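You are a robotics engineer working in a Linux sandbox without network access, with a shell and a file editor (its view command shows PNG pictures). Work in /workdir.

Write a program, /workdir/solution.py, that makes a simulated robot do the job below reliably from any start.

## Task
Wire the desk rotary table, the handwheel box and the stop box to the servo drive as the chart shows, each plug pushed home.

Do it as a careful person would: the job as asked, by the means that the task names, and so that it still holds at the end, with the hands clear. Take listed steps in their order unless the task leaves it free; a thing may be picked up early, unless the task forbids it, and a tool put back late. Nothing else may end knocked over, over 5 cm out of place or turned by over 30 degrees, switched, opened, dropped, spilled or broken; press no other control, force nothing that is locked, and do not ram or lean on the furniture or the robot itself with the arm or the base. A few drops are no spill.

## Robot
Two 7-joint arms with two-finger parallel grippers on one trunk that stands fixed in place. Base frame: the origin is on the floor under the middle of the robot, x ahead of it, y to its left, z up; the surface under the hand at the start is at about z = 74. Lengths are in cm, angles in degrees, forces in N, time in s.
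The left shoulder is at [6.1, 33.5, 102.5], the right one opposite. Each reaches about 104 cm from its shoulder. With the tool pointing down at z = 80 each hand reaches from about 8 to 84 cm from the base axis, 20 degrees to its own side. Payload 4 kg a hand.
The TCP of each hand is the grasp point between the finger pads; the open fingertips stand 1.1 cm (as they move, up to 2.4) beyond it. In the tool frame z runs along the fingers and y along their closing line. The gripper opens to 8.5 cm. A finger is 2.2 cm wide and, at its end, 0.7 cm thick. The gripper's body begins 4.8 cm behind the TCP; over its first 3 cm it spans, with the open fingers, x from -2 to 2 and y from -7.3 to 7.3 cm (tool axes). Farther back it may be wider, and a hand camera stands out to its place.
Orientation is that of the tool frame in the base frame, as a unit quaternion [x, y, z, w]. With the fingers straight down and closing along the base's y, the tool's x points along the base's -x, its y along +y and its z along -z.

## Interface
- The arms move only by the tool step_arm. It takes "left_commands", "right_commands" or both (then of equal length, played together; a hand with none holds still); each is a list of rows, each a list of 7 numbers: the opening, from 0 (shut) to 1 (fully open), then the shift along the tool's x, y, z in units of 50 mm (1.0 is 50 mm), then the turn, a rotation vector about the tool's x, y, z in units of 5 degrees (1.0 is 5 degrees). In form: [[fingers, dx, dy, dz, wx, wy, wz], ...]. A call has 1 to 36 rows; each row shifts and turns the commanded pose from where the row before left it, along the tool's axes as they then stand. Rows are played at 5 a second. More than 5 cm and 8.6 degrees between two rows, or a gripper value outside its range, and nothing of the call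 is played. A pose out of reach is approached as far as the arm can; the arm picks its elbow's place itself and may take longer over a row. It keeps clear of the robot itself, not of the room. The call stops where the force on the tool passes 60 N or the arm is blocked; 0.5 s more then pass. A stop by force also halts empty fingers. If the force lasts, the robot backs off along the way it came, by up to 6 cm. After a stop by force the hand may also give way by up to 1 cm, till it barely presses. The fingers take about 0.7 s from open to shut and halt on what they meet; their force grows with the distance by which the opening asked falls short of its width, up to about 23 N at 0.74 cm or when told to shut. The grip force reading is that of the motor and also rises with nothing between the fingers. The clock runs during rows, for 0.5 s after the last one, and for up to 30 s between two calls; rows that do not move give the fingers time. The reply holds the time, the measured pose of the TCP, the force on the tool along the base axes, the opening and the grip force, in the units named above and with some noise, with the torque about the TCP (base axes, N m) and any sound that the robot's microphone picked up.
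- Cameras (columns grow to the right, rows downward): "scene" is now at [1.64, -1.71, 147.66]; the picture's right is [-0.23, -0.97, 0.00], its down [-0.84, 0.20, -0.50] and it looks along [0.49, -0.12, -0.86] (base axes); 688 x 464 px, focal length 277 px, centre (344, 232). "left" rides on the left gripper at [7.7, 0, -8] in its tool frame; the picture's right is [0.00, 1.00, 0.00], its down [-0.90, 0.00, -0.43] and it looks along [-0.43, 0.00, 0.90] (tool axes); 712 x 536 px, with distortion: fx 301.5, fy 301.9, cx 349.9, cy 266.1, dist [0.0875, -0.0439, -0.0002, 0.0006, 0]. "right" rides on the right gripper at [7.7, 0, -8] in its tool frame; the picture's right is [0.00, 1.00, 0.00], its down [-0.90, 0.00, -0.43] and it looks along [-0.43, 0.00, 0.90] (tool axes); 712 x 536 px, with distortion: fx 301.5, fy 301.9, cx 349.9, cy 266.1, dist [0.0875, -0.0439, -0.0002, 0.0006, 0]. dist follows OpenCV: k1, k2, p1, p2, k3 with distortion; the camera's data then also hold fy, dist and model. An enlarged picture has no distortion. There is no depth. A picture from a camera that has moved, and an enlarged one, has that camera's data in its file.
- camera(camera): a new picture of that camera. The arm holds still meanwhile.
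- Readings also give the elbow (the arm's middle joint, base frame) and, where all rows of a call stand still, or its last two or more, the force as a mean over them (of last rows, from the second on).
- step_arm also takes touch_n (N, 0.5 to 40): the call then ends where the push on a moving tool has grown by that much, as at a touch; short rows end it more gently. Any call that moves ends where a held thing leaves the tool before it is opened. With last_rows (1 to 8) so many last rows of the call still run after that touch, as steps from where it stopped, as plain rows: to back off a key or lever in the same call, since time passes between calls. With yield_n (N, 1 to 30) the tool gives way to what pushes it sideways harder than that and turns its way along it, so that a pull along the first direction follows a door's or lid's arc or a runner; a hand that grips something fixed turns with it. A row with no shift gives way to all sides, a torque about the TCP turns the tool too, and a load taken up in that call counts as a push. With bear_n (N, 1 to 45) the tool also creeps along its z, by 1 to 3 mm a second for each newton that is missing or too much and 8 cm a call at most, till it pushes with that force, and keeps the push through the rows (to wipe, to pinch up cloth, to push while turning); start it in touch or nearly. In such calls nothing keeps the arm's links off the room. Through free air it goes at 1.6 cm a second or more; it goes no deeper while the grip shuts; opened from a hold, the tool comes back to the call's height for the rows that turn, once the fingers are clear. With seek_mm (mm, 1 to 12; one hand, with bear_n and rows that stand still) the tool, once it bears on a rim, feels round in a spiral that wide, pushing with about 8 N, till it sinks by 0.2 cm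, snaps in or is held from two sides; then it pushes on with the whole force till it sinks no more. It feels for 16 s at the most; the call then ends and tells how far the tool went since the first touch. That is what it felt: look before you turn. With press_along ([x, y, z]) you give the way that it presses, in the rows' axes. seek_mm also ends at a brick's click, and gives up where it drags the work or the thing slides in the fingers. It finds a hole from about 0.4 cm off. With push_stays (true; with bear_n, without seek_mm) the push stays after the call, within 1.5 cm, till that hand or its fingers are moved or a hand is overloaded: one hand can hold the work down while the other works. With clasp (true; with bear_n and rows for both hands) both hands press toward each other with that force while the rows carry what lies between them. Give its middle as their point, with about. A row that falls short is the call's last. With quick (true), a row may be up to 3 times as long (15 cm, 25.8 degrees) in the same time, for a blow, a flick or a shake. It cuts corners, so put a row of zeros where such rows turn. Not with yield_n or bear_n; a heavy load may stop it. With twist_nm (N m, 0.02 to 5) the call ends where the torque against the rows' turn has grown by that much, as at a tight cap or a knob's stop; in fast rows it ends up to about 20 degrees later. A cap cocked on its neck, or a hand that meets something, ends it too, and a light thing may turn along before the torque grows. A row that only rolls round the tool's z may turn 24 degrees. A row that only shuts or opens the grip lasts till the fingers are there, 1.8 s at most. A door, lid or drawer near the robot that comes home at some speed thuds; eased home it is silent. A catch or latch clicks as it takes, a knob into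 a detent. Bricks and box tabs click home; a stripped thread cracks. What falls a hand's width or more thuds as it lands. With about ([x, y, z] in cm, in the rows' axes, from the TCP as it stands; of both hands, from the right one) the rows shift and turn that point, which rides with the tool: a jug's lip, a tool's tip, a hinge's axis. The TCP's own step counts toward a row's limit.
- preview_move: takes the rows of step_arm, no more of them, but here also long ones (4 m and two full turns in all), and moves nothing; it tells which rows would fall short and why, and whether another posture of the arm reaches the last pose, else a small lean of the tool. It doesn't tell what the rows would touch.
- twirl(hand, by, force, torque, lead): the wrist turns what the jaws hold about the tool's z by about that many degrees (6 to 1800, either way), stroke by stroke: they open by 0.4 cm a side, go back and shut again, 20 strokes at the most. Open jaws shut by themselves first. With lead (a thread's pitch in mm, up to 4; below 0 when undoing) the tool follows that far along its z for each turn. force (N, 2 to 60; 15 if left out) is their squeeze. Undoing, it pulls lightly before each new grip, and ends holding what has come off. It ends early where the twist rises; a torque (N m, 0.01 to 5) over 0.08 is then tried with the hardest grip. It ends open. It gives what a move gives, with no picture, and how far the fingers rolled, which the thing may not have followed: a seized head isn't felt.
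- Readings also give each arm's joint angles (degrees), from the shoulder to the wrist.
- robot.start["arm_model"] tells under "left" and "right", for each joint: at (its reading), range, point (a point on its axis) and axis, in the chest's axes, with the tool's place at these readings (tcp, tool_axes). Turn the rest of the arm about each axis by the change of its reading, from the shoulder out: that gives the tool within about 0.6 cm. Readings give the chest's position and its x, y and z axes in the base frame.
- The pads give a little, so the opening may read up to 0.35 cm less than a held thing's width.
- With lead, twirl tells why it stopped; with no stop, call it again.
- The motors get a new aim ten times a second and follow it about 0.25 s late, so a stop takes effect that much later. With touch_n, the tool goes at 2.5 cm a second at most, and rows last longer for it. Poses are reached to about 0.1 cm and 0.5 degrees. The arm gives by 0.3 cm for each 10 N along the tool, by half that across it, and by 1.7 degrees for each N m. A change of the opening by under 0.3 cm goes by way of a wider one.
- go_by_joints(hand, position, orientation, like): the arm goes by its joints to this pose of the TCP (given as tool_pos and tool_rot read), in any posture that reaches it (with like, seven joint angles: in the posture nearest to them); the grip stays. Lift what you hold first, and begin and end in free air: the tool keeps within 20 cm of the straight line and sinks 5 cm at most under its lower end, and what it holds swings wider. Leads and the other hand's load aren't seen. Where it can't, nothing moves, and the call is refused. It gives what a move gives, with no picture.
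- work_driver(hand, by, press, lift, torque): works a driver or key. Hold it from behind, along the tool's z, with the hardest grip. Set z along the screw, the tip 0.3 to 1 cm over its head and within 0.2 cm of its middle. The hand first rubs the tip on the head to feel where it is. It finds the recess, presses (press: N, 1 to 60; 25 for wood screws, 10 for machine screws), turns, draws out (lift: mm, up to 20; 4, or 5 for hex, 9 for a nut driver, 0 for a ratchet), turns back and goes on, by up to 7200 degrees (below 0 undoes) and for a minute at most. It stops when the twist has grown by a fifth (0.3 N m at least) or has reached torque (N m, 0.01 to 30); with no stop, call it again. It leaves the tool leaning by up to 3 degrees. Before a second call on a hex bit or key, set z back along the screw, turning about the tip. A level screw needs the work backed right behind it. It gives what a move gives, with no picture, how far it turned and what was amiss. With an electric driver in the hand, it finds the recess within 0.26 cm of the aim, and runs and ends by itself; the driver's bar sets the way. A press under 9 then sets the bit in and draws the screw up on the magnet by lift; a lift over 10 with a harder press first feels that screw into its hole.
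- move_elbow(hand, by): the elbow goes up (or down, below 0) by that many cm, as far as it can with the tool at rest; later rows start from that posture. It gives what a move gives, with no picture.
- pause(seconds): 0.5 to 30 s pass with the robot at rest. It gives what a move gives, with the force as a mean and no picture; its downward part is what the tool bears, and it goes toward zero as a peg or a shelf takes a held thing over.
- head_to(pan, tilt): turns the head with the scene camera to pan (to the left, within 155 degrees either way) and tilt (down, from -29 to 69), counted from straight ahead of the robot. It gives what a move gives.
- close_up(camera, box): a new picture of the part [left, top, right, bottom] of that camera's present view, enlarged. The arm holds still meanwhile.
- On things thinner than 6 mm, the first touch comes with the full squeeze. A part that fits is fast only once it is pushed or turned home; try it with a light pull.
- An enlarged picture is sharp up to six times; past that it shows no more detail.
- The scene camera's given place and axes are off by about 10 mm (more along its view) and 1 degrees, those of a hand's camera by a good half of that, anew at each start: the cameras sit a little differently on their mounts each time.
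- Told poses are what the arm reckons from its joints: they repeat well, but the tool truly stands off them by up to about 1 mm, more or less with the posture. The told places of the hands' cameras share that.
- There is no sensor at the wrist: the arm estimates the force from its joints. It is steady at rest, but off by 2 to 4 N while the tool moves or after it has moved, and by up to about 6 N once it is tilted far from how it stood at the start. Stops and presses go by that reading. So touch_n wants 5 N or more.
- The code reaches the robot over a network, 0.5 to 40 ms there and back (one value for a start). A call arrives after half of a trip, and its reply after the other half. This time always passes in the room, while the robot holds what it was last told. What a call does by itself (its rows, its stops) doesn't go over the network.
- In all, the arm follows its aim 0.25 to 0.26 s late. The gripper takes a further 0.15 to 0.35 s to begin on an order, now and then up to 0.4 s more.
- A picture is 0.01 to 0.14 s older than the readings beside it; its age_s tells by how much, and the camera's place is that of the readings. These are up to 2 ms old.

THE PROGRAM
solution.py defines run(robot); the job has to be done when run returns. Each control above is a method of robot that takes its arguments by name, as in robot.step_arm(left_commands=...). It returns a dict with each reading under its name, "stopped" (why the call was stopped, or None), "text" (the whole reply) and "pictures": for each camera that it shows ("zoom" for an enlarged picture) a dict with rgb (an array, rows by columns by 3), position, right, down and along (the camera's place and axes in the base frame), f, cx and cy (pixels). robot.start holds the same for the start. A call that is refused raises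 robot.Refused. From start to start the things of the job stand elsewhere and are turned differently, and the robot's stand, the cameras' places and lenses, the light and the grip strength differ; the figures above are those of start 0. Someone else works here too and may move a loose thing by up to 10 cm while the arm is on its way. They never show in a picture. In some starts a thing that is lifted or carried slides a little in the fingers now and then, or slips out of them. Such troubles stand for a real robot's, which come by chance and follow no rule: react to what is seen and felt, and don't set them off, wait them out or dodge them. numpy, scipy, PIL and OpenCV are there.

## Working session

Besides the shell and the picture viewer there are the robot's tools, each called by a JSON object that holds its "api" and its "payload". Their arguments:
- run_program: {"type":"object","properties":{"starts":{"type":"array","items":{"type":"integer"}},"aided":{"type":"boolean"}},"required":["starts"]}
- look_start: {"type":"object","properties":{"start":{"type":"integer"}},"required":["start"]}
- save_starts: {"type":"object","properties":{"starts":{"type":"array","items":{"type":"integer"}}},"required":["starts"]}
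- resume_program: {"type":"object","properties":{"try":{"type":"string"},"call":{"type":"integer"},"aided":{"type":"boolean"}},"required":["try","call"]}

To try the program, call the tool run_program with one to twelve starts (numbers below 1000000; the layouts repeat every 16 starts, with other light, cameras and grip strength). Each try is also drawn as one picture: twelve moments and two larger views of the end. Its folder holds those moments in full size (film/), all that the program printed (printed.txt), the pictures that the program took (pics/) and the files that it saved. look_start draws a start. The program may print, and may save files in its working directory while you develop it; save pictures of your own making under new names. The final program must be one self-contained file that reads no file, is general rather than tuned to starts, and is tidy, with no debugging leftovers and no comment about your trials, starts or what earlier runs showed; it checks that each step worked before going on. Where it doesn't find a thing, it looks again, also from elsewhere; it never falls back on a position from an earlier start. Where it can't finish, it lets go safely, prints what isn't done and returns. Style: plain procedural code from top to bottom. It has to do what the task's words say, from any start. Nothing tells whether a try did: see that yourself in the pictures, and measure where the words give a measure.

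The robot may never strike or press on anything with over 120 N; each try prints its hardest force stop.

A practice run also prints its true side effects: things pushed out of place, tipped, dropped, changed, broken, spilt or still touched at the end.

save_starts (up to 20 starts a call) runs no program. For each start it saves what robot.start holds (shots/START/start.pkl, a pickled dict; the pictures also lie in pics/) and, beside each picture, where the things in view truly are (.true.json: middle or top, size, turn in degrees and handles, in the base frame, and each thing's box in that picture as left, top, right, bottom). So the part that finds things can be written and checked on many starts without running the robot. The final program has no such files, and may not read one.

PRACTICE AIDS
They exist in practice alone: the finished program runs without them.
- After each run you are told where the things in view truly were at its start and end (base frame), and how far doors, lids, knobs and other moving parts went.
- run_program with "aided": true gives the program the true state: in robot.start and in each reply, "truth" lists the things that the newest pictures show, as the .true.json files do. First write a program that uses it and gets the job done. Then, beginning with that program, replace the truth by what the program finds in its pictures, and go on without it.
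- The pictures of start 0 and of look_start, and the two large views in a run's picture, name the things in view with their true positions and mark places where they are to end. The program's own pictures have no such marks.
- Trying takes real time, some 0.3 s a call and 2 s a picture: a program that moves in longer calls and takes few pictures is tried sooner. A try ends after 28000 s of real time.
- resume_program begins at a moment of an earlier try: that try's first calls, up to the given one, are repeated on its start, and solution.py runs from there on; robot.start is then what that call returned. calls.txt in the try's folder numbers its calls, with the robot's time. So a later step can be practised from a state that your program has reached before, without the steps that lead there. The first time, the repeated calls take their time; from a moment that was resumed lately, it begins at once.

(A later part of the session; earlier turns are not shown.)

{"api": "run_program", "payload": {"starts": [881615,3200,244812,243212,40035,40273,240014,40103,880011,880013]}}

```text
start 881615: the program ran to its end; ended at 442 s after 286 calls; force stops 0; side effects: none; picture: runs/040_start881615/film.png
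truly, at the start (base frame, cm): orange lead middle [59.1, 3.0, 74.3]; orange plug middle [57.4, 25.2, 74.7], turned 4.0 degrees; orange plug middle [61.1, -19.1, 74.7], turned 4.0 degrees; green lead middle [53.4, 10.9, 74.3]; green plug middle [49.8, 32.8, 74.7], turned 9.0 degrees; green plug middle [57.4, -11.0, 74.7], turned 9.0 degrees; blue lead middle [46.3, -5.4, 74.3]; blue plug middle [42.4, 16.5, 74.7], turned 12.0 degrees; blue plug middle [48.3, -27.5, 74.7], turned 1.0 degrees; yellow lead middle [47.9, 7.0, 74.3]; yellow plug middle [44.6, 28.9, 74.7], turned 8.0 degrees; yellow plug middle [50.9, -14.9, 74.7], turned 0.0 degrees
truly, at the end (base frame, cm): orange lead middle [52.1, 23.6, 76.6]; orange plug middle [62.7, 35.1, 78.2], turned -130.0 degrees; orange plug middle [62.7, 12.0, 78.2], turned 91.0 degrees; green lead middle [51.0, 23.4, 76.0]; green plug middle [62.7, 28.9, 78.2], turned -172.0 degrees; green plug middle [62.7, 18.0, 78.1], turned 83.0 degrees; blue lead middle [51.0, -5.1, 76.2]; blue plug middle [62.7, 0.0, 78.2], turned 102.0 degrees; blue plug middle [62.7, -10.5, 78.2], turned 82.0 degrees; yellow lead middle [53.0, -7.3, 76.0]; yellow plug middle [62.7, 6.0, 78.2], turned -169.0 degrees; yellow plug middle [62.7, -20.7, 78.2], turned -172.0 degrees; cracked disc middle [44.5, -64.0, 74.8], turned -90.0 degrees; magnet rotor middle [46.5, 70.0, 76.1], turned -90.0 degrees; new disc middle [54.5, -56.0, 76.2], turned -90.0 degrees; disc carrier middle [54.5, -56.0, 75.1], turned -90.0 degrees
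All plugs are home.

start 3200: the program ran to its end; ended at 459 s after 289 calls; force stops 0; side effects: none; picture: runs/040_start3200/film.png
truly, at the start (base frame, cm): orange lead middle [43.0, -11.6, 74.3]; orange plug middle [46.2, 10.4, 74.7], turned -9.0 degrees; orange plug middle [41.6, -33.7, 74.7], turned 1.0 degrees; green lead middle [40.3, -1.5, 74.3]; green plug middle [45.2, 20.2, 74.7], turned -13.0 degrees; green plug middle [35.7, -23.2, 74.7], turned -13.0 degrees; blue lead middle [39.1, -18.7, 74.3]; blue plug middle [39.8, 3.5, 74.7], turned 77.0 degrees; blue plug middle [38.9, -40.9, 74.7], turned 2.0 degrees; yellow lead middle [27.9, -21.8, 74.3]; yellow plug middle [29.9, 0.4, 74.7], turned -5.0 degrees; yellow plug middle [26.1, -43.9, 74.7], turned -5.0 degrees; wiring chart middle [70.5, -7.4, 91.4], turned -80.0 degrees
truly, at the end (base frame, cm): orange lead middle [37.1, 3.5, 76.5]; orange plug middle [47.7, 15.1, 78.2], turned -137.0 degrees; orange plug middle [47.7, -8.0, 78.2], turned -97.0 degrees; green lead middle [36.1, 3.3, 76.0]; green plug middle [47.7, 8.9, 78.2], turned 179.0 degrees; green plug middle [47.7, -2.0, 78.2], turned 41.0 degrees; blue lead middle [36.0, -25.1, 75.9]; blue plug middle [47.7, -20.0, 78.1], turned 179.0 degrees; blue plug middle [47.7, -30.5, 78.1], turned -3.0 degrees; yellow lead middle [37.8, -27.4, 76.7]; yellow plug middle [47.7, -14.0, 78.2], turned 130.0 degrees; yellow plug middle [47.7, -40.7, 78.2], turned -78.0 degrees; magnet rotor middle [31.5, 50.0, 76.1], turned -90.0 degrees; motor stator middle [42.5, 71.0, 77.6], turned -90.0 degrees; new disc middle [39.5, -76.0, 76.2], turned -90.0 degrees; disc carrier middle [39.5, -76.0, 75.1], turned -90.0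 degrees
All plugs are home.

start 244812: the program ran to its end; ended at 397 s after 262 calls; force stops 0; side effects: none; picture: runs/040_start244812/film.png
truly, at the start (base frame, cm): orange lead middle [49.7, -6.5, 74.3]; orange plug middle [50.0, 15.7, 74.7], turned -1.0 degrees; orange plug middle [49.7, -28.7, 74.7], turned -1.0 degrees; green lead middle [45.7, 3.4, 74.3]; green plug middle [46.2, 25.6, 74.7], turned -1.0 degrees; green plug middle [45.6, -18.8, 74.7], turned -1.0 degrees; blue lead middle [39.4, -23.2, 74.3]; blue plug middle [38.5, -1.0, 74.7], turned 2.0 degrees; blue plug middle [40.6, -45.3, 74.7], turned 2.0 degrees; yellow lead middle [31.7, -4.0, 74.3]; yellow plug middle [33.4, 18.1, 74.7], turned -5.0 degrees; yellow plug middle [30.2, -26.2, 74.7], turned -5.0 degrees; wiring chart middle [79.7, -14.7, 91.4], turned -93.0 degrees
truly, at the end (base frame, cm): orange lead middle [42.4, 3.2, 75.8]; orange plug middle [52.7, 15.1, 78.1], turned -96.0 degrees; orange plug middle [52.7, -8.0, 78.2], turned -86.0 degrees; green lead middle [41.0, 3.4, 76.1]; green plug middle [52.7, 8.9, 78.2], turned -26.0 degrees; green plug middle [52.7, -2.0, 78.1], turned 5.0 degrees; blue lead middle [41.0, -25.1, 76.0]; blue plug middle [52.7, -20.0, 78.2], turned 102.0 degrees; blue plug middle [52.7, -30.5, 78.2], turned 0.0 degrees; yellow lead middle [42.8, -27.3, 76.6]; yellow plug middle [52.7, -14.0, 78.1], turned -173.0 degrees; yellow plug middle [52.7, -40.7, 78.2], turned 54.0 degrees; magnet rotor middle [36.5, 50.0, 76.1], turned -90.0 degrees; motor stator middle [47.5, 71.0, 77.6], turned -90.0 degrees; new disc middle [44.5, -76.0, 76.2], turned -90.0 degrees; disc carrier middle [44.5, -76.0, 75.1],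 turned -90.0 degrees
All plugs are home.

start 243212: the program ran to its end; ended at 395 s after 262 calls; force stops 0; side effects: none; picture: runs/040_start243212/film.png
truly, at the start (base frame, cm): orange lead middle [49.7, -6.5, 74.3]; orange plug middle [50.0, 15.7, 74.7], turned -1.0 degrees; orange plug middle [49.7, -28.7, 74.7], turned -1.0 degrees; green lead middle [45.7, 3.4, 74.3]; green plug middle [46.2, 25.6, 74.7], turned -1.0 degrees; green plug middle [45.6, -18.8, 74.7], turned -1.0 degrees; blue lead middle [39.4, -23.2, 74.3]; blue plug middle [38.5, -1.0, 74.7], turned 2.0 degrees; blue plug middle [40.6, -45.3, 74.7], turned 2.0 degrees; yellow lead middle [31.7, -4.0, 74.3]; yellow plug middle [33.4, 18.1, 74.7], turned -5.0 degrees; yellow plug middle [30.2, -26.2, 74.7], turned -5.0 degrees; wiring chart middle [79.7, -14.7, 91.4], turned -93.0 degrees; motor cover middle [54.0, 46.5, 75.0], turned -70.0 degrees
truly, at the end (base frame, cm): orange lead middle [42.4, 3.1, 75.9]; orange plug middle [52.7, 15.1, 78.2], turned -90.0 degrees; orange plug middle [52.7, -8.0, 78.2], turned -89.0 degrees; green lead middle [41.0, 3.3, 76.2]; green plug middle [52.7, 8.9, 78.2], turned -3.0 degrees; green plug middle [52.7, -2.0, 78.2], turned 74.0 degrees; blue lead middle [41.0, -25.0, 75.9]; blue plug middle [52.7, -20.0, 78.2], turned 93.0 degrees; blue plug middle [52.7, -30.5, 78.1], turned 10.0 degrees; yellow lead middle [42.8, -27.3, 76.6]; yellow plug middle [52.7, -14.0, 78.2], turned 104.0 degrees; yellow plug middle [52.7, -40.7, 78.1], turned 12.0 degrees; magnet rotor middle [36.5, 50.0, 76.1], turned -90.0 degrees; motor stator middle [47.5, 71.0, 77.6], turned -90.0 degrees; new disc middle [44.5, -76.0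, 76.2], turned -90.0 degrees; disc carrier middle [44.5, -76.0, 75.1], turned -90.0 degrees
All plugs are home.

start 40035: the program ran to its end; ended at 447 s after 290 calls; force stops 0; side effects: none; picture: runs/040_start40035/film.png
truly, at the start (base frame, cm): orange lead middle [44.7, -1.4, 74.6]; orange plug middle [47.5, 20.6, 74.7], turned 4.0 degrees; orange plug middle [41.5, -23.3, 74.7], turned -6.0 degrees; green lead middle [47.4, 6.5, 74.3]; green plug middle [50.5, 28.3, 74.7], turned -6.0 degrees; green plug middle [45.4, -15.5, 74.7], turned -4.0 degrees; blue lead middle [44.2, 5.6, 74.4]; blue plug middle [38.3, 27.0, 74.7], turned 15.0 degrees; blue plug middle [50.2, -15.7, 74.7], turned 14.0 degrees; yellow lead middle [29.9, -5.8, 74.3]; yellow plug middle [30.5, 16.4, 74.7], turned -2.0 degrees; yellow plug middle [29.5, -27.9, 74.7], turned -2.0 degrees; wiring chart middle [76.1, -4.1, 91.4], turned -88.0 degrees
truly, at the end (base frame, cm): orange lead middle [42.1, 18.5, 76.4]; orange plug middle [52.7, 30.1, 78.2], turned 134.0 degrees; orange plug middle [52.7, 7.0, 78.1], turned -7.0 degrees; green lead middle [41.0, 18.3, 75.9]; green plug middle [52.6, 23.9, 78.1], turned 167.0 degrees; green plug middle [52.7, 13.0, 78.2], turned 18.0 degrees; blue lead middle [41.1, -10.2, 76.0]; blue plug middle [52.7, -5.0, 78.2], turned -134.0 degrees; blue plug middle [52.7, -15.5, 78.2], turned -25.0 degrees; yellow lead middle [42.8, -12.3, 76.7]; yellow plug middle [52.7, 1.0, 78.2], turned -178.0 degrees; yellow plug middle [52.7, -25.7, 78.2], turned 57.0 degrees; magnet rotor middle [36.5, 65.0, 76.1], turned -90.0 degrees; cracked disc middle [34.5, -69.0, 74.8], turned -90.0 degrees; new disc middle [44.5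, -61.0, 76.2], turned -90.0 degrees; disc carrier middle [44.5, -61.0, 75.1], turned -90.0 degrees
All plugs are home.

start 40273: the program ran to its end; ended at 402 s after 265 calls; force stops 0; side effects: none; picture: runs/040_start40273/film.png
truly, at the start (base frame, cm): orange lead middle [60.0, 14.1, 74.3]; orange plug middle [61.8, 36.2, 74.7], turned -5.0 degrees; orange plug middle [58.6, -8.1, 74.7], turned -5.0 degrees; green lead middle [53.0, 14.3, 74.3]; green plug middle [53.5, 36.5, 74.7], turned -2.0 degrees; green plug middle [53.7, -7.9, 74.7], turned 4.0 degrees; blue lead middle [49.3, -11.0, 74.3]; blue plug middle [46.3, 11.0, 74.7], turned 8.0 degrees; blue plug middle [52.6, -32.9, 74.7], turned 8.0 degrees; yellow lead middle [50.2, 1.7, 74.3]; yellow plug middle [48.4, 23.8, 74.7], turned 3.0 degrees; yellow plug middle [52.5, -20.5, 74.7], turned 5.0 degrees
truly, at the end (base frame, cm): orange lead middle [52.1, 18.4, 76.6]; orange plug middle [62.7, 30.1, 78.2], turned -85.0 degrees; orange plug middle [62.7, 7.0, 78.2], turned -79.0 degrees; green lead middle [51.0, 18.4, 76.1]; green plug middle [62.7, 23.9, 78.2], turned 174.0 degrees; green plug middle [62.7, 13.0, 78.2], turned 87.0 degrees; blue lead middle [51.0, -10.1, 76.2]; blue plug middle [62.7, -5.0, 78.2], turned -89.0 degrees; blue plug middle [62.7, -15.5, 78.2], turned -30.0 degrees; yellow lead middle [53.0, -12.4, 76.0]; yellow plug middle [62.7, 1.0, 78.1], turned -171.0 degrees; yellow plug middle [62.7, -25.7, 78.2], turned -17.0 degrees; magnet rotor middle [46.5, 65.0, 76.1], turned -90.0 degrees; cracked disc middle [44.5, -69.0, 74.8], turned -90.0 degrees; new disc middle [54.5, -61.0, 76.2], turned -90.0 degrees; disc carrier middle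 [54.5, -61.0, 75.1], turned -90.0 degrees
All plugs are home.

start 240014: the program ran to its end; ended at 440 s after 285 calls; force stops 0; side effects: none; picture: runs/040_start240014/film.png
truly, at the start (base frame, cm): orange lead middle [59.6, 3.2, 74.3]; orange plug middle [59.6, 25.4, 74.7], turned 0.0 degrees; orange plug middle [59.9, -19.0, 74.7], turned 0.0 degrees; green lead middle [50.1, 9.8, 74.3]; green plug middle [50.0, 32.0, 74.7], turned 0.0 degrees; green plug middle [50.5, -12.4, 74.7], turned 0.0 degrees; blue lead middle [47.7, -5.8, 74.3]; blue plug middle [45.4, 16.2, 74.7], turned 6.0 degrees; blue plug middle [50.3, -27.9, 74.7], turned 6.0 degrees; yellow lead middle [55.7, 12.4, 74.3]; yellow plug middle [55.6, 34.6, 74.7], turned 0.0 degrees; yellow plug middle [56.0, -9.8, 74.7], turned 0.0 degrees; wiring chart middle [88.4, 16.4, 91.4], turned -96.0 degrees
truly, at the end (base frame, cm): orange lead middle [52.1, 18.5, 76.5]; orange plug middle [62.7, 30.1, 78.2], turned -178.0 degrees; orange plug middle [62.7, 7.0, 78.2], turned 78.0 degrees; green lead middle [51.0, 18.4, 76.0]; green plug middle [62.7, 23.9, 78.2], turned 162.0 degrees; green plug middle [62.7, 13.0, 78.2], turned 87.0 degrees; blue lead middle [51.0, -10.1, 76.1]; blue plug middle [62.7, -5.0, 78.2], turned 131.0 degrees; blue plug middle [62.7, -15.5, 78.2], turned 44.0 degrees; yellow lead middle [53.0, -12.4, 76.0]; yellow plug middle [62.7, 1.0, 78.2], turned 143.0 degrees; yellow plug middle [62.7, -25.7, 78.2], turned 21.0 degrees; magnet rotor middle [46.5, 65.0, 76.1], turned -90.0 degrees; cracked disc middle [44.5, -69.0, 74.8], turned -90.0 degrees; new disc middle [54.5, -61.0, 76.2], turned -90.0 degrees; disc carrier middle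 [54.5, -61.0, 75.1], turned -90.0 degrees
All plugs are home.

start 40103: the program ran to its end; ended at 431 s after 266 calls; force stops 0; side effects: none; picture: runs/040_start40103/film.png
truly, at the start (base frame, cm): orange lead middle [44.6, 20.8, 74.3]; orange plug middle [46.7, 42.9, 74.7], turned -5.0 degrees; orange plug middle [42.8, -1.3, 74.7], turned -5.0 degrees; green lead middle [38.6, 21.4, 74.3]; green plug middle [41.7, 43.4, 74.7], turned -8.0 degrees; green plug middle [35.8, -0.6, 74.7], turned -8.0 degrees; blue lead middle [44.9, 4.2, 74.3]; blue plug middle [43.1, 26.3, 74.8], turned 94.0 degrees; blue plug middle [45.4, -18.0, 74.7], turned 1.0 degrees; yellow lead middle [30.4, -2.0, 74.3]; yellow plug middle [25.1, 19.6, 74.7], turned 14.0 degrees; yellow plug middle [36.0, -23.4, 74.7], turned 14.0 degrees; wiring chart middle [73.3, 9.4, 91.4], turned -95.0 degrees; motor cover middle [49.0, 66.5, 75.0], turned -70.0 degrees
truly, at the end (base frame, cm): orange lead middle [37.1, 23.5, 76.7]; orange plug middle [47.7, 35.1, 78.2], turned -65.0 degrees; orange plug middle [47.7, 12.0, 78.2], turned -92.0 degrees; green lead middle [36.0, 23.2, 76.1]; green plug middle [47.5, 28.9, 78.3], turned -26.0 degrees; green plug middle [47.7, 18.0, 78.2], turned 86.0 degrees; blue lead middle [36.0, -5.1, 76.0]; blue plug middle [47.7, 0.0, 78.2], turned 101.0 degrees; blue plug middle [47.7, -10.5, 78.2], turned 64.0 degrees; yellow lead middle [37.8, -7.3, 76.7]; yellow plug middle [47.7, 6.0, 78.2], turned 114.0 degrees; yellow plug middle [47.7, -20.7, 78.2], turned -69.0 degrees; cracked disc middle [29.5, -64.0, 74.8], turned -90.0 degrees; new disc middle [39.5, -56.0, 76.2], turned -90.0 degrees; magnet rotor middle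 [31.5, 70.0, 76.1], turned -90.0 degrees; disc carrier middle [39.5, -56.0, 75.1], turned -90.0 degrees
All plugs are home.

start 880011: the program ran to its end; ended at 528 s after 337 calls; force stops 0; side effects: none; picture: runs/040_start880011/film.png
truly, at the start (base frame, cm): orange lead middle [43.3, -15.7, 74.3]; orange plug middle [43.1, 6.4, 74.8], turned 89.0 degrees; orange plug middle [44.5, -37.7, 74.7], turned 1.0 degrees; green lead middle [38.6, 10.4, 74.5]; green plug middle [33.6, 31.6, 74.7], turned 16.0 degrees; green plug middle [47.5, -9.6, 74.8], turned 114.0 degrees; blue lead middle [44.5, -2.3, 74.4]; blue plug middle [44.8, 19.7, 74.7], turned 1.0 degrees; blue plug middle [46.1, -24.3, 74.7], turned 7.0 degrees; yellow lead middle [28.1, -7.9, 74.3]; yellow plug middle [30.9, 14.1, 74.7], turned -8.0 degrees; yellow plug middle [25.4, -30.0, 74.7], turned -8.0 degrees; wiring chart middle [69.2, -6.3, 91.4], turned -92.0 degrees
truly, at the end (base frame, cm): orange lead middle [37.4, 8.6, 76.7]; orange plug middle [47.7, 20.1, 78.2], turned -47.0 degrees; orange plug middle [47.7, -3.0, 78.2], turned -177.0 degrees; green lead middle [36.4, 8.6, 76.3]; green plug middle [47.7, 13.9, 78.2], turned -91.0 degrees; green plug middle [47.7, 3.0, 78.2], turned -91.0 degrees; blue lead middle [36.1, -20.1, 76.0]; blue plug middle [47.7, -15.0, 78.2], turned -103.0 degrees; blue plug middle [47.7, -25.5, 78.2], turned -33.0 degrees; yellow lead middle [37.8, -22.3, 76.7]; yellow plug middle [47.7, -9.0, 78.2], turned 143.0 degrees; yellow plug middle [47.7, -35.7, 78.2], turned -20.0 degrees; magnet rotor middle [31.5, 55.0, 76.1], turned -90.0 degrees; new disc middle [39.5, -71.0, 76.2], turned -90.0 degrees; disc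 carrier middle [39.5, -71.0, 75.1], turned -90.0 degrees; cracked disc middle [29.5, -79.0, 74.8], turned -90.0 degrees
All plugs are home.

start 880013: the program ran to its end; ended at 444 s after 289 calls; force stops 0; side effects: none; picture: runs/040_start880013/film.png
truly, at the start (base frame, cm): orange lead middle [40.7, -12.1, 74.6]; orange plug middle [43.1, 9.9, 74.7], turned -4.0 degrees; orange plug middle [40.6, -34.3, 74.7], turned -176.0 degrees; green lead middle [38.3, -6.5, 74.4]; green plug middle [36.9, 14.8, 74.7], turned -13.0 degrees; green plug middle [46.1, -27.0, 74.7], turned -161.0 degrees; blue lead middle [29.6, -20.8, 74.3]; blue plug middle [30.0, 1.4, 74.7], turned -1.0 degrees; blue plug middle [29.5, -43.0, 74.7], turned -1.0 degrees; yellow lead middle [25.4, -20.1, 74.3]; yellow plug middle [26.9, 2.0, 74.7], turned -4.0 degrees; yellow plug middle [24.2, -42.3, 74.7], turned -4.0 degrees; wiring chart middle [70.4, -18.0, 91.4], turned -94.0 degrees
truly, at the end (base frame, cm): orange lead middle [37.1, 3.5, 76.4]; orange plug middle [47.7, 15.1, 78.2], turned -130.0 degrees; orange plug middle [47.7, -8.0, 78.2], turned -8.0 degrees; green lead middle [36.1, 3.3, 75.9]; green plug middle [47.7, 8.9, 78.2], turned -90.0 degrees; green plug middle [47.7, -2.0, 78.2], turned -90.0 degrees; blue lead middle [36.1, -25.1, 76.0]; blue plug middle [47.7, -20.0, 78.2], turned -138.0 degrees; blue plug middle [47.7, -30.5, 78.2], turned -51.0 degrees; yellow lead middle [37.8, -27.3, 76.7]; yellow plug middle [47.7, -14.0, 78.2], turned 142.0 degrees; yellow plug middle [47.7, -40.7, 78.2], turned 25.0 degrees; magnet rotor middle [31.5, 50.0, 76.1], turned -90.0 degrees; motor stator middle [42.5, 71.0, 77.6],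 turned -90.0 degrees; new disc middle [39.5, -76.0, 76.2], turned -90.0 degrees; disc carrier middle [39.5, -76.0, 75.1], turned -90.0 degrees
All plugs are home.
```

```bash
cd /workdir; awk 'NR>1{d=$2-t; if(d>6) print $1,$2,d} {t=$2}' runs/040_start40103/calls.txt | tr '\n' ';'; echo; cat build.py; python3 build.py 40; cat st.sh
```

```text
3 21.9 16.4;133 241.6 12.4;
import sys,base64,os
# build.py [maxstep] [try call]
mx=int(sys.argv[1]) if len(sys.argv)>1 else 99
st='';call=0
if len(sys.argv)>3:
    call=int(sys.argv[3]); st=base64.b64encode(open(f'runs/{sys.argv[2]}/state{call:03d}.bin','rb').read()).decode()
open('solution.py','w').write(open('main.py').read()+f'\n_MAXSTEP={mx}\n_PSLIP={os.environ.get("PSLIP",0)}\n_CALL={call}\n_STATE={st!r}\n'+open('dbg.py').read())
awk "/^STEP $2 /,/^STEP $(($2+1)) /" runs/$1/log.txt | sed 's/the force on the tool changed by as much.\{0,12\}/TOUCH/; s/colour=//g; s/place=//g; s/ ([a-z]* hand)//' | cut -c1-190
```

{"api": "run_program", "payload": {"starts": [40103], "aided": true}}

```text
start 40103: the program ran to its end; ended at 420 s after 265 calls; force stops 0; side effects: none; picture: runs/041_start40103/film.png
truly, at the start (base frame, cm): orange lead middle [44.6, 20.8, 74.3]; orange plug middle [46.7, 42.9, 74.7], turned -5.0 degrees; orange plug middle [42.8, -1.3, 74.7], turned -5.0 degrees; green lead middle [38.6, 21.4, 74.3]; green plug middle [41.7, 43.4, 74.7], turned -8.0 degrees; green plug middle [35.8, -0.6, 74.7], turned -8.0 degrees; blue lead middle [44.9, 4.2, 74.3]; blue plug middle [43.1, 26.3, 74.8], turned 94.0 degrees; blue plug middle [45.4, -18.0, 74.7], turned 1.0 degrees; yellow lead middle [30.4, -2.0, 74.3]; yellow plug middle [25.1, 19.6, 74.7], turned 14.0 degrees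; yellow plug middle [36.0, -23.4, 74.7], turned 14.0 degrees; wiring chart middle [73.3, 9.4, 91.4], turned -95.0 degrees; motor cover middle [49.0, 66.5, 75.0], turned -70.0 degrees
truly, at the end (base frame, cm): orange lead middle [37.1, 23.5, 76.5]; orange plug middle [47.7, 35.1, 78.2], turned -91.0 degrees; orange plug middle [47.7, 12.0, 78.1], turned -16.0 degrees; green lead middle [36.0, 23.3, 76.0]; green plug middle [47.7, 28.9, 78.1], turned -177.0 degrees; green plug middle [47.7, 18.0, 78.2], turned -40.0 degrees; blue lead middle [36.1, -5.1, 76.0]; blue plug middle [47.7, 0.0, 78.2], turned 32.0 degrees; blue plug middle [47.7, -10.5, 78.2], turned -76.0 degrees; yellow lead middle [37.8, -7.3, 76.7]; yellow plug middle [47.7, 6.0, 78.2], turned 87.0 degrees; yellow plug middle [47.7, -20.7, 78.2], turned 16.0 degrees; cracked disc middle [29.5, -64.0, 74.8], turned -90.0 degrees; new disc middle [39.5, -56.0, 76.2], turned -90.0 degrees; magnet rotor middle [31.5, 70.0, 76.1], turned -90.0 degrees; disc carrier middle [39.5, -56.0, 75.1], turned -90.0 degrees
All plugs are home.
```

```bash
cd /workdir && ls runs/040_start40103/pics | grep png | tr '\n' ' ' | sed 's/.png//g'; echo; awk 'NR>=95 && NR<=175{printf "%s %s %s | ", $1,$2,substr($4,1,5)}' runs/040_start40103/calls.txt; echo; grep -n "^STEP\|next" runs/041_start40103/log.txt | tr '\n' ';'; ./st.sh 041_start40103 3 | tail -42
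```

```text
000_left 000_right 000_scene 008_scene 010_left 012_left 015_left 017_left 019_left 023_right 026_right 028_right 030_right 032_right 036_scene 037_zoom 038_zoom 039_zoom 040_zoom 043_right 045_right 053_left 055_left 068_zoom 069_zoom 071_left 074_left 081_right 084_right 096_zoom 097_zoom 100_left 102_left 109_right 112_right 123_zoom 124_zoom 127_right 129_right 136_left 138_left 146_zoom 155_zoom 165_zoom 166_zoom 168_zoom 169_zoom 172_right 174_right 180_left 183_left 190_zoom 199_zoom 208_zoom 209_zoom 211_zoom 212_zoom 214_left 217_left 223_right 225_right 233_zoom 242_zoom 250_zoom 251_zoom 253_zoom 254_zoom 257_left 259_left 265_right 267_right 275_zoom 283_zoom 292_zoom 293_zoom 295_zoom 296_zoom 297_zoom 298_zoom 299_zoom 300_zoom 301_zoom 302_zoom 
95 164.5 step_ | 96 165.2 step_ | 97 169.1 step_ | 98 170.2 step_ | 99 171.5 step_ | 100 173.0 step_ | 101 177.9 step_ | 102 177.9 close | 103 177.9 close | 104 183.5 step_ | 105 183.6 camer | 106 186.8 step_ | 107 186.8 camer | 108 188.8 step_ | 109 190.7 step_ | 110 192.0 step_ | 111 192.8 step_ | 112 194.8 step_ | 113 194.9 camer | 114 198.1 step_ | 115 198.1 camer | 116 200.7 step_ | 117 202.6 step_ | 118 204.1 step_ | 119 204.9 step_ | 120 208.6 step_ | 121 209.5 step_ | 122 209.5 close | 123 211.0 step_ | 124 214.5 step_ | 125 216.9 step_ | 126 218.2 step_ | 127 218.9 step_ | 128 223.7 step_ | 129 225.8 step_ | 130 225.8 close | 131 227.3 step_ | 132 229.2 step_ | 133 241.6 step_ | 134 243.3 step_ | 135 244.6 step_ | 136 245.3 step_ | 137 248.1 step_ | 138 249.5 step_ | 139 249.6 close | 140 249.6 close | 141 250.4 step_ | 142 250.4 close | 143 250.5 close | 144 255.7 step_ | 145 255.7 camer | 146 259.6 step_ | 147 259.7 camer | 148 261.5 step_ | 149 263.4 step_ | 150 264.9 step_ | 151 265.6 step_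 | 152 267.5 step_ | 153 267.5 camer | 154 270.9 step_ | 155 271.0 camer | 156 272.8 step_ | 157 274.7 step_ | 158 276.2 step_ | 159 276.9 step_ | 160 281.0 step_ | 161 282.0 step_ | 162 282.0 close | 163 283.2 step_ | 164 286.6 step_ | 165 288.9 step_ | 166 290.3 step_ | 167 291.0 step_ | 168 295.4 step_ | 169 296.4 step_ | 170 296.4 close | 171 297.7 step_ | 172 300.9 step_ | 173 303.1 step_ | 174 304.6 step_ | 175 305.3 step_ | 
24:STEP 1 call 32 cpu 5.96;26:  next move green 20.43;57:STEP 2 call 55 cpu 7.86;59:  next move yellow 21.97;90:STEP 3 call 78 cpu 9.74;92:  next move blue 34.89;123:STEP 4 call 101 cpu 11.51;125:  next wire green 1.59;178:STEP 5 call 140 cpu 13.61;180:  next wire orange 4.33;233:STEP 6 call 179 cpu 15.49;235:  next wire blue 0.87;288:STEP 7 call 218 cpu 17.26;290:  next wire yellow 0.71;STEP 3 call 78 cpu 9.74
  survey o(42.8,-1.3,-94) o(46.7,42.9,86) g(37.1,61.5,80) g(30.8,17.9,-96) b(45.4,-17.9,-86) b(43.2,26.1,94) y(26.6,3.9,98) y(34.4,-39.2,-74)
  next move blue 34.89
  pick {hand=left position=[43.09 25.45 76.99] attitude=[94 -5 0] opening=2.34 cost=15.47 least_bite=0.10 thing={blue [43.24 26.11 74.72] yaw=94 score=1.28}}
    . 81 141.80 l [42.07 25.19 87.81] F [-0.60 1.10 -0.10] w 2.39   
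   local 82 [{blue [43.11 26.22 74.72] yaw=98 score=1.46}] [[[43.10 26.30 74.80] 89]]
    . 83 145.00 l [42.65 25.58 81.46] F [-0.40 1.20 0.00] w 2.39 {'touch_n': 12}  
   local 84 [{blue [43.15 26.23 74.72] yaw=98 score=1.47}] [[[43.10 26.30 74.80] 89]]
    . 85 146.80 l [42.91 25.61 78.46] F [0.20 0.40 -0.60] w 2.39 {'touch_n': 12}  
    . 86 148.80 l [43.00 25.60 76.93] F [-0.20 1.40 -0.40] w 2.39 {'touch_n': 7}  
    . 87 150.30 l [43.05 25.60 76.95] F [-0.80 1.40 -1.10] w 1.48   
    . 88 151.00 l [42.98 25.60 77.38] F [-0.70 1.80 -1.10] w 1.48   
  picked {blue [-0.62 0.00 2.24] dip=0 width=1.48}
  pick {hand=right position=[44.65 -17.28 76.74] attitude=[-86 20 0] opening=2.04 cost=14.32 least_bite=0.10 thing={blue [45.43 -17.88 74.72] yaw=-86 score=1.34}}
    . 89 153.80 r [40.99 -17.48 86.90] F [0.10 -0.10 -0.90] w 2.00   
   local 90 [{blue [45.45 -17.99 74.72] yaw=-86 score=1.36}] [[[45.40 -18.00 74.80] 90]]
    . 91 157.10 r [43.14 -17.52 80.86] F [-0.70 0.00 0.00] w 2.00 {'touch_n': 12}  
   local 92 [{blue [45.46 -18.01 74.72] yaw=-86 score=1.35}] [[[45.40 -18.00 74.80] 90]]
    . 93 158.90 r [44.20 -17.43 78.22] F [-0.40 0.00 -0.70] w 2.00 {'touch_n': 12}  
    . 94 160.80 r [44.71 -17.38 76.79] F [-0.30 -0.70 -0.90] w 2.00 {'touch_n': 7}  
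    . 95 162.40 r [44.71 -17.38 76.79] F [-0.40 -0.40 -1.20] w 1.48   
    . 96 163.10 r [44.66 -17.41 77.22] F [-0.20 -0.10 -1.80] w 1.48   
  picked {blue [-0.68 -0.00 2.19] dip=0 width=1.48}
  lay [32.46 -0.01 74.72] 99.98
  lay [40.00 -42.85 74.72] -80.02
    . 97 166.80 l [32.59 -0.62 78.26] F [-0.10 1.60 -0.10] w 1.48   
    . 97 166.80 r [40.00 -42.24 77.92] F [1.60 -1.40 -0.40] w 1.48   
    . 98 168.10 l [32.62 -0.61 76.99] F [1.20 0.90 0.40] w 1.48 {'touch_n': 7}  
    . 99 169.30 r [40.03 -42.22 77.02] F [0.60 -1.90 -0.40] w 1.48 {'touch_n': 7}  
    . 100 170.60 l [32.63 -0.62 77.04] F [0.70 0.70 -0.10] w 2.52   
    . 100 170.60 r [40.03 -42.22 77.02] F [0.60 -1.70 -0.20] w 2.52   
    . 101 175.40 l [29.93 59.87 90.15] F [-1.00 1.00 0.20] w 2.52   
    . 101 175.40 r [29.91 -59.98 89.98] F [1.40 -1.20 0.20] w 2.52   
STEP 4 call 101 cpu 11.51
```

```bash
cd /workdir && cat > probe.py <<'E'
def run(robot):
    s=robot.start
    print({k:s.get(k) for k in ('clock','stopped','heard','left_tool_pos','left_tool_rot','left_force','left_grip_width')})
    print(s['text'][:260].replace('\n',' '))
    r=robot.camera(camera='scene'); t=r['truth']+robot.camera(camera='left')['truth']
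    print([{k:x[k] for k in x if k in('centre','tilt','middle')} for x in t if x['name']=='green plug'])
E
cp probe.py solution.py; ./st.sh 041_start40103 4 | tail -18
```

```text
   fit [-0.62 -0.00 -1.34] 0.88
  hold 130 {green [-0.59 0.00 1.73] dip=0.00 width=1.44} true [[[-0.67 0.01 1.70] 93]]
   sight [0.00 -0.05 -0.03]
    . 131 226.70 l [45.18 28.87 79.86] F [-0.60 -0.40 -1.50] w 1.44   
    . 132 229.90 l [46.48 28.90 79.81] F [-1.80 1.60 -1.50] w 1.44 {'touch_n': 8} row 14: TOUCH
    . 133 232.20 l [47.04 28.88 79.89] F [-1.50 1.60 -1.10] w 1.44 {'touch_n': 18} row 9: TOUCHEARD snap
  push True end-aim [0.05 -0.00 -0.01]
    . 134 233.50 l [47.10 28.80 79.99] F [-0.70 0.40 -1.30] w 2.80   
    . 135 234.30 l [46.44 28.88 81.43] F [-0.10 0.90 -1.00] w 2.80   
    . 136 237.70 l [30.04 59.96 89.92] F [-0.70 2.20 0.20] w 2.80   
  plugged True
    . 137 239.20 l [30.03 59.96 90.01] F [-0.80 1.50 0.10] w 2.80   
    . 137 239.20 r [30.00 -60.07 89.99] F [-0.60 -1.50 -0.10] w 2.80   
  gap 138 green -0.09 scene
  gap 139 green 0.02 scene
    . 140 240.10 l [29.90 60.07 90.01] F [-0.50 1.20 -0.20] w 2.80   
    . 140 240.10 r [29.95 -60.05 89.97] F [-0.20 -1.30 -0.40] w 2.80   
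STEP 5 call 140 cpu 13.61
```

{"api": "resume_program", "payload": {"try": "040_start40103", "call": 132, "aided": true}}

```text
start 40103: the program ran to its end; ended at 229 s after 2 calls; force stops 0; side effects: encoder lead a is still touched; picture: runs/042_start40103/film.png
truly, at the start (base frame, cm): orange lead middle [44.6, 20.8, 74.3]; orange plug middle [46.7, 42.9, 74.7], turned -5.0 degrees; orange plug middle [42.8, -1.3, 74.7], turned -5.0 degrees; green lead middle [38.6, 21.4, 74.3]; green plug middle [41.7, 43.4, 74.7], turned -8.0 degrees; green plug middle [35.8, -0.6, 74.7], turned -8.0 degrees; blue lead middle [44.9, 4.2, 74.3]; blue plug middle [43.1, 26.3, 74.8], turned 94.0 degrees; blue plug middle [45.4, -18.0, 74.7], turned 1.0 degrees; yellow lead middle [30.4, -2.0, 74.3]; yellow plug middle [25.1, 19.6, 74.7], turned 14.0 degrees; yellow plug middle [36.0, -23.4, 74.7], turned 14.0 degrees; wiring chart middle [73.3, 9.4, 91.4], turned -95.0 degrees; motor cover middle [49.0, 66.5, 75.0], turned -70.0 degrees
truly, at the end (base frame, cm): orange lead middle [44.5, 20.8, 74.3]; orange plug middle [46.7, 42.9, 74.7], turned -5.0 degrees; orange plug middle [42.8, -1.3, 74.8], turned 176.0 degrees; green lead middle [35.5, 23.0, 76.2]; green plug middle [46.7, 28.9, 78.2], turned -111.0 degrees; green plug middle [47.7, 18.0, 78.2], turned 90.0 degrees; blue lead middle [34.9, -21.8, 74.3]; blue plug middle [32.4, 0.1, 74.7], turned 8.0 degrees; blue plug middle [39.9, -43.2, 74.8], turned -164.0 degrees; yellow lead middle [29.5, -17.4, 74.3]; yellow plug middle [26.7, 4.5, 74.7], turned 9.0 degrees; yellow plug middle [34.0, -38.9, 74.7], turned 11.0 degrees; cracked disc middle [29.5, -64.0, 74.8], turned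 -90.0 degrees; new disc middle [39.5, -56.0, 76.2], turned -90.0 degrees; disc carrier middle [39.5, -56.0, 75.1], turned -90.0 degrees; wiring chart middle [73.3, 9.4, 91.4], turned -95.0 degrees
{'clock': 229.2, 'stopped': "stopped in row 7 (left hand): the force on the tool changed by as much as was asked; the commanded pose now lies on the row's line, as far along as the tool got", 'heard': None, 'left_tool_pos': [46.08, 28.88, 79.86], 'left_tool_rot': [0.0, 1.0, 0.003, 0.0], 'left_force': [-0.9, 1.6, 1.3], 'left_grip_width': 1.44}
clock: 229.2 left_tool_pos: [46.08, 28.88, 79.86] left_tool_rot: [0.0, 1.0, 0.003, 0.0] left_force: [-0.9, 1.6, 1.3] left_wrist_torque: [-0.58, -0.06, -0.03] left_grip_width: 1.44 left_gripper_force: 44.8 left_joint angles: [-15.0, 38.2, -30.2, 112.9, 31.6, 37
[{'centre': [46.7, 28.9, 78.2], 'tilt': 90}, {'centre': [47.7, 18.0, 78.2], 'tilt': 90}, {'centre': [46.7, 28.9, 78.2], 'tilt': 90}, {'centre': [47.7, 18.0, 78.2], 'tilt': 90}]
```

{"api": "resume_program", "payload": {"try": "040_start40103", "call": 133, "aided": true}}

```text
start 40103: the program ran to its end; ended at 242 s after 2 calls; force stops 0; side effects: encoder lead a is still touched; picture: runs/043_start40103/film.png
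truly, at the start (base frame, cm): orange lead middle [44.6, 20.8, 74.3]; orange plug middle [46.7, 42.9, 74.7], turned -5.0 degrees; orange plug middle [42.8, -1.3, 74.7], turned -5.0 degrees; green lead middle [38.6, 21.4, 74.3]; green plug middle [41.7, 43.4, 74.7], turned -8.0 degrees; green plug middle [35.8, -0.6, 74.7], turned -8.0 degrees; blue lead middle [44.9, 4.2, 74.3]; blue plug middle [43.1, 26.3, 74.8], turned 94.0 degrees; blue plug middle [45.4, -18.0, 74.7], turned 1.0 degrees; yellow lead middle [30.4, -2.0, 74.3]; yellow plug middle [25.1, 19.6, 74.7], turned 14.0 degrees; yellow plug middle [36.0, -23.4, 74.7], turned 14.0 degrees; wiring chart middle [73.3, 9.4, 91.4], turned -95.0 degrees; motor cover middle [49.0, 66.5, 75.0], turned -70.0 degrees
truly, at the end (base frame, cm): orange lead middle [44.5, 20.8, 74.3]; orange plug middle [46.7, 42.9, 74.7], turned -5.0 degrees; orange plug middle [42.8, -1.3, 74.8], turned 176.0 degrees; green lead middle [35.9, 23.3, 76.4]; green plug middle [47.4, 28.9, 78.4], turned -11.0 degrees; green plug middle [47.7, 18.0, 78.2], turned 88.0 degrees; blue lead middle [34.9, -21.8, 74.3]; blue plug middle [32.4, 0.1, 74.7], turned 8.0 degrees; blue plug middle [39.9, -43.2, 74.8], turned -164.0 degrees; yellow lead middle [29.5, -17.4, 74.3]; yellow plug middle [26.7, 4.5, 74.7], turned 9.0 degrees; yellow plug middle [34.0, -38.9, 74.7], turned 11.0 degrees; cracked disc middle [29.5, -64.0, 74.8], turned -90.0 degrees; new disc middle [39.5, -56.0, 76.2], turned -90.0 degrees; disc carrier middle [39.5, -56.0, 75.1], turned -90.0 degrees; wiring chart middle [73.3, 9.4, 91.4], turned -95.0 degrees
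{'clock': 241.6, 'stopped': 'stopped in row 3 (left hand): it sank and bears again, or is held from two sides; the commanded pose is now the measured one', 'heard': None, 'left_tool_pos': [46.96, 28.82, 80.1], 'left_tool_rot': [-0.009, 0.999, 0.006, -0.044], 'left_force': [-0.2, 2.2, 0.4], 'left_grip_width': 1.44}
clock: 241.6 left_tool_pos: [46.96, 28.82, 80.1] left_tool_rot: [-0.009, 0.999, 0.006, -0.044] left_force: [-0.2, 2.2, 0.4] left_mean force: [-8.6, 1.45, 1.13] left_wrist_torque: [-0.43, 0.08, 0.01] left_grip_width: 1.44 left_gripper_force: 44.7 left_joint ang
[{'centre': [47.4, 28.9, 78.4], 'tilt': 85}, {'centre': [47.7, 18.0, 78.2], 'tilt': 90}, {'centre': [47.4, 28.9, 78.4], 'tilt': 85}, {'centre': [47.7, 18.0, 78.2], 'tilt': 90}]
```

{"api": "resume_program", "payload": {"try": "040_start40103", "call": 134, "aided": true}}

```text
start 40103: the program ran to its end; ended at 243 s after 2 calls; force stops 0; side effects: encoder lead a is still touched; picture: runs/044_start40103/film.png
truly, at the start (base frame, cm): orange lead middle [44.6, 20.8, 74.3]; orange plug middle [46.7, 42.9, 74.7], turned -5.0 degrees; orange plug middle [42.8, -1.3, 74.7], turned -5.0 degrees; green lead middle [38.6, 21.4, 74.3]; green plug middle [41.7, 43.4, 74.7], turned -8.0 degrees; green plug middle [35.8, -0.6, 74.7], turned -8.0 degrees; blue lead middle [44.9, 4.2, 74.3]; blue plug middle [43.1, 26.3, 74.8], turned 94.0 degrees; blue plug middle [45.4, -18.0, 74.7], turned 1.0 degrees; yellow lead middle [30.4, -2.0, 74.3]; yellow plug middle [25.1, 19.6, 74.7], turned 14.0 degrees; yellow plug middle [36.0, -23.4, 74.7], turned 14.0 degrees; wiring chart middle [73.3, 9.4, 91.4], turned -95.0 degrees; motor cover middle [49.0, 66.5, 75.0], turned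 -70.0 degrees
truly, at the end (base frame, cm): orange lead middle [44.5, 20.8, 74.3]; orange plug middle [46.7, 42.9, 74.7], turned -5.0 degrees; orange plug middle [42.8, -1.3, 74.8], turned 176.0 degrees; green lead middle [36.0, 23.3, 76.4]; green plug middle [47.5, 28.9, 78.4], turned -12.0 degrees; green plug middle [47.7, 18.0, 78.2], turned 88.0 degrees; blue lead middle [34.9, -21.8, 74.3]; blue plug middle [32.4, 0.1, 74.7], turned 8.0 degrees; blue plug middle [39.9, -43.2, 74.8], turned -164.0 degrees; yellow lead middle [29.5, -17.4, 74.3]; yellow plug middle [26.7, 4.5, 74.7], turned 9.0 degrees; yellow plug middle [34.0, -38.9, 74.7], turned 11.0 degrees; cracked disc middle [29.5, -64.0, 74.8], turned -90.0 degrees; new disc middle [39.5, -56.0, 76.2], turned -90.0 degrees; disc carrier middle [39.5, -56.0, 75.1], turned -90.0 degrees; wiring chart middle [73.3, 9.4, 91.4], turned -95.0 degrees
{'clock': 243.3, 'stopped': "stopped in row 6 (left hand): the force on the tool changed by as much as was asked; the commanded pose now lies on the row's line, as far along as the tool got", 'heard': 'snap', 'left_tool_pos': [47.1, 28.83, 80.11], 'left_tool_rot': [-0.008, 0.999, 0.007, -0.047], 'left_force': [-1.2, 2.1, 0.0], 'left_grip_width': 1.44}
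clock: 243.3 left_tool_pos: [47.1, 28.83, 80.11] left_tool_rot: [-0.008, 0.999, 0.007, -0.047] left_force: [-1.2, 2.1, 0.0] left_wrist_torque: [-0.56, 0.04, 0.03] left_grip_width: 1.44 left_gripper_force: 44.8 left_joint angles: [-15.5, 42.0, -32.3, 105.1, 28.
[{'centre': [47.5, 28.9, 78.4], 'tilt': 85}, {'centre': [47.7, 18.0, 78.2], 'tilt': 90}, {'centre': [47.5, 28.9, 78.4], 'tilt': 85}, {'centre': [47.7, 18.0, 78.2], 'tilt': 90}]
```

{"api": "resume_program", "payload": {"try": "040_start40103", "call": 137, "aided": true}}

```text
start 40103: the program ran to its end; ended at 248 s after 2 calls; force stops 0; side effects: none; picture: runs/045_start40103/film.png
truly, at the start (base frame, cm): orange lead middle [44.6, 20.8, 74.3]; orange plug middle [46.7, 42.9, 74.7], turned -5.0 degrees; orange plug middle [42.8, -1.3, 74.7], turned -5.0 degrees; green lead middle [38.6, 21.4, 74.3]; green plug middle [41.7, 43.4, 74.7], turned -8.0 degrees; green plug middle [35.8, -0.6, 74.7], turned -8.0 degrees; blue lead middle [44.9, 4.2, 74.3]; blue plug middle [43.1, 26.3, 74.8], turned 94.0 degrees; blue plug middle [45.4, -18.0, 74.7], turned 1.0 degrees; yellow lead middle [30.4, -2.0, 74.3]; yellow plug middle [25.1, 19.6, 74.7], turned 14.0 degrees; yellow plug middle [36.0, -23.4, 74.7], turned 14.0 degrees; wiring chart middle [73.3, 9.4, 91.4], turned -95.0 degrees; motor cover middle [49.0, 66.5, 75.0], turned -70.0 degrees
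truly, at the end (base frame, cm): orange lead middle [44.5, 20.8, 74.3]; orange plug middle [46.7, 42.9, 74.7], turned -5.0 degrees; orange plug middle [42.8, -1.3, 74.8], turned 176.0 degrees; green lead middle [35.9, 23.3, 76.3]; green plug middle [47.5, 28.9, 78.3], turned -22.0 degrees; green plug middle [47.7, 18.0, 78.2], turned 88.0 degrees; blue lead middle [34.9, -21.8, 74.3]; blue plug middle [32.4, 0.1, 74.7], turned 8.0 degrees; blue plug middle [39.9, -43.2, 74.8], turned -164.0 degrees; yellow lead middle [29.5, -17.4, 74.3]; yellow plug middle [26.7, 4.5, 74.7], turned 9.0 degrees; yellow plug middle [34.0, -38.9, 74.7], turned 11.0 degrees; cracked disc middle [29.5, -64.0, 74.8], turned -90.0 degrees; new disc middle [39.5, -56.0, 76.2], turned -90.0 degrees; magnet rotor middle [31.5, 70.0, 76.1], turned -90.0 degrees; disc carrier middle [39.5, -56.0, 75.1], turned -90.0 degrees
{'clock': 248.1, 'stopped': None, 'heard': None, 'left_tool_pos': [29.87, 59.98, 89.81], 'left_tool_rot': [-0.574, 0.819, -0.003, -0.001], 'left_force': [0.3, 0.2, -0.8], 'left_grip_width': 2.8}
clock: 248.1 left_tool_pos: [29.87, 59.98, 89.81] left_tool_rot: [-0.574, 0.819, -0.003, -0.001] left_force: [0.3, 0.2, -0.8] left_wrist_torque: [-0.09, -0.04, 0.19] left_grip_width: 2.8 left_gripper_force: 0.0 left_joint angles: [-65.0, 20.0, -20.5, 114.5, 9.
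[{'centre': [47.5, 28.9, 78.3], 'tilt': 88}, {'centre': [47.7, 18.0, 78.2], 'tilt': 90}, {'centre': [47.5, 28.9, 78.3], 'tilt': 88}, {'centre': [47.7, 18.0, 78.2], 'tilt': 90}]
```

```bash
cd /workdir && cat > t_s.py <<'E'
import glob,sys
tot=0
for d in sorted(sum([glob.glob(f'runs/{r}_*') for r in sys.argv[1:]],[])):
    c=[l.split() for l in open(d+'/calls.txt') if l[0].isdigit() or l.strip()[:1].isdigit()]
    t=[float(x[1]) for x in c]; k=[x[3] for x in c]
    for i in range(1,len(c)-6):
        if k[i]=='close_up' and k[i-1]=='step_arm' and k[i+1:i+6]==['step_arm']*5:
            tot+=1
            dur=[round(t[j+1]-t[j],1) for j in range(i,i+7)]
            if not (2.7<dur[1]<4.2 and dur[2]<2.9 and dur[3]<1.7 and dur[4]<1): print(d[5:],c[i][0],dur)
print(tot)
E
python3 t_s.py 035 036 037 040; grep -h -B1 -A2 seek runs/0[123]*/log.txt | grep -c seek; grep -h "push True" runs/034*/log.txt runs/041*/log.txt runs/02[4789]*/log.txt | awk '{gsub(/[][]/,""); print $4}' | sort -n | awk '{a[NR]=$1} END{print NR, a[1],a[2],a[3],a[int(NR*.1)],a[int(NR/2)],a[int(NR*.9)],a[NR]}'
```

```text
035_start136001 237 [1.3, 3.1, 2.0, 1.5, 1.0, 4.5, 2.3]
035_start328004 142 [2.0, 3.3, 2.3, 1.3, 1.5, 4.9, 2.1]
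035_start712010 191 [1.4, 3.2, 2.4, 1.8, 0.7, 4.3, 0.9]
036_start984015 142 [1.2, 3.6, 2.2, 1.7, 0.9, 4.8, 2.1]
037_start216002 166 [1.2, 2.5, 2.2, 1.3, 0.8, 3.2, 1.5]
037_start344004 259 [1.2, 2.7, 2.2, 1.3, 0.9, 5.1, 0.9]
037_start536007 130 [1.3, 1.9, 6.7, 1.8, 1.3, 0.7, 3.7]
037_start664009 236 [1.4, 1.9, 11.9, 1.8, 1.3, 0.8, 4.2]
037_start776011 237 [1.2, 3.1, 2.3, 1.3, 1.5, 3.8, 0.9]
040_start240014 259 [1.2, 3.2, 2.3, 1.5, 1.5, 4.1, 0.9]
040_start3200 192 [1.2, 2.5, 8.1, 2.1, 1.3, 0.7, 3.9]
040_start40035 151 [1.3, 2.7, 7.6, 1.9, 1.3, 0.8, 3.6]
040_start40103 130 [1.5, 1.9, 12.4, 1.7, 1.3, 0.7, 2.8]
310
16
71 -0.11 -0.09 -0.00 0.02 0.10 0.17 0.22
```

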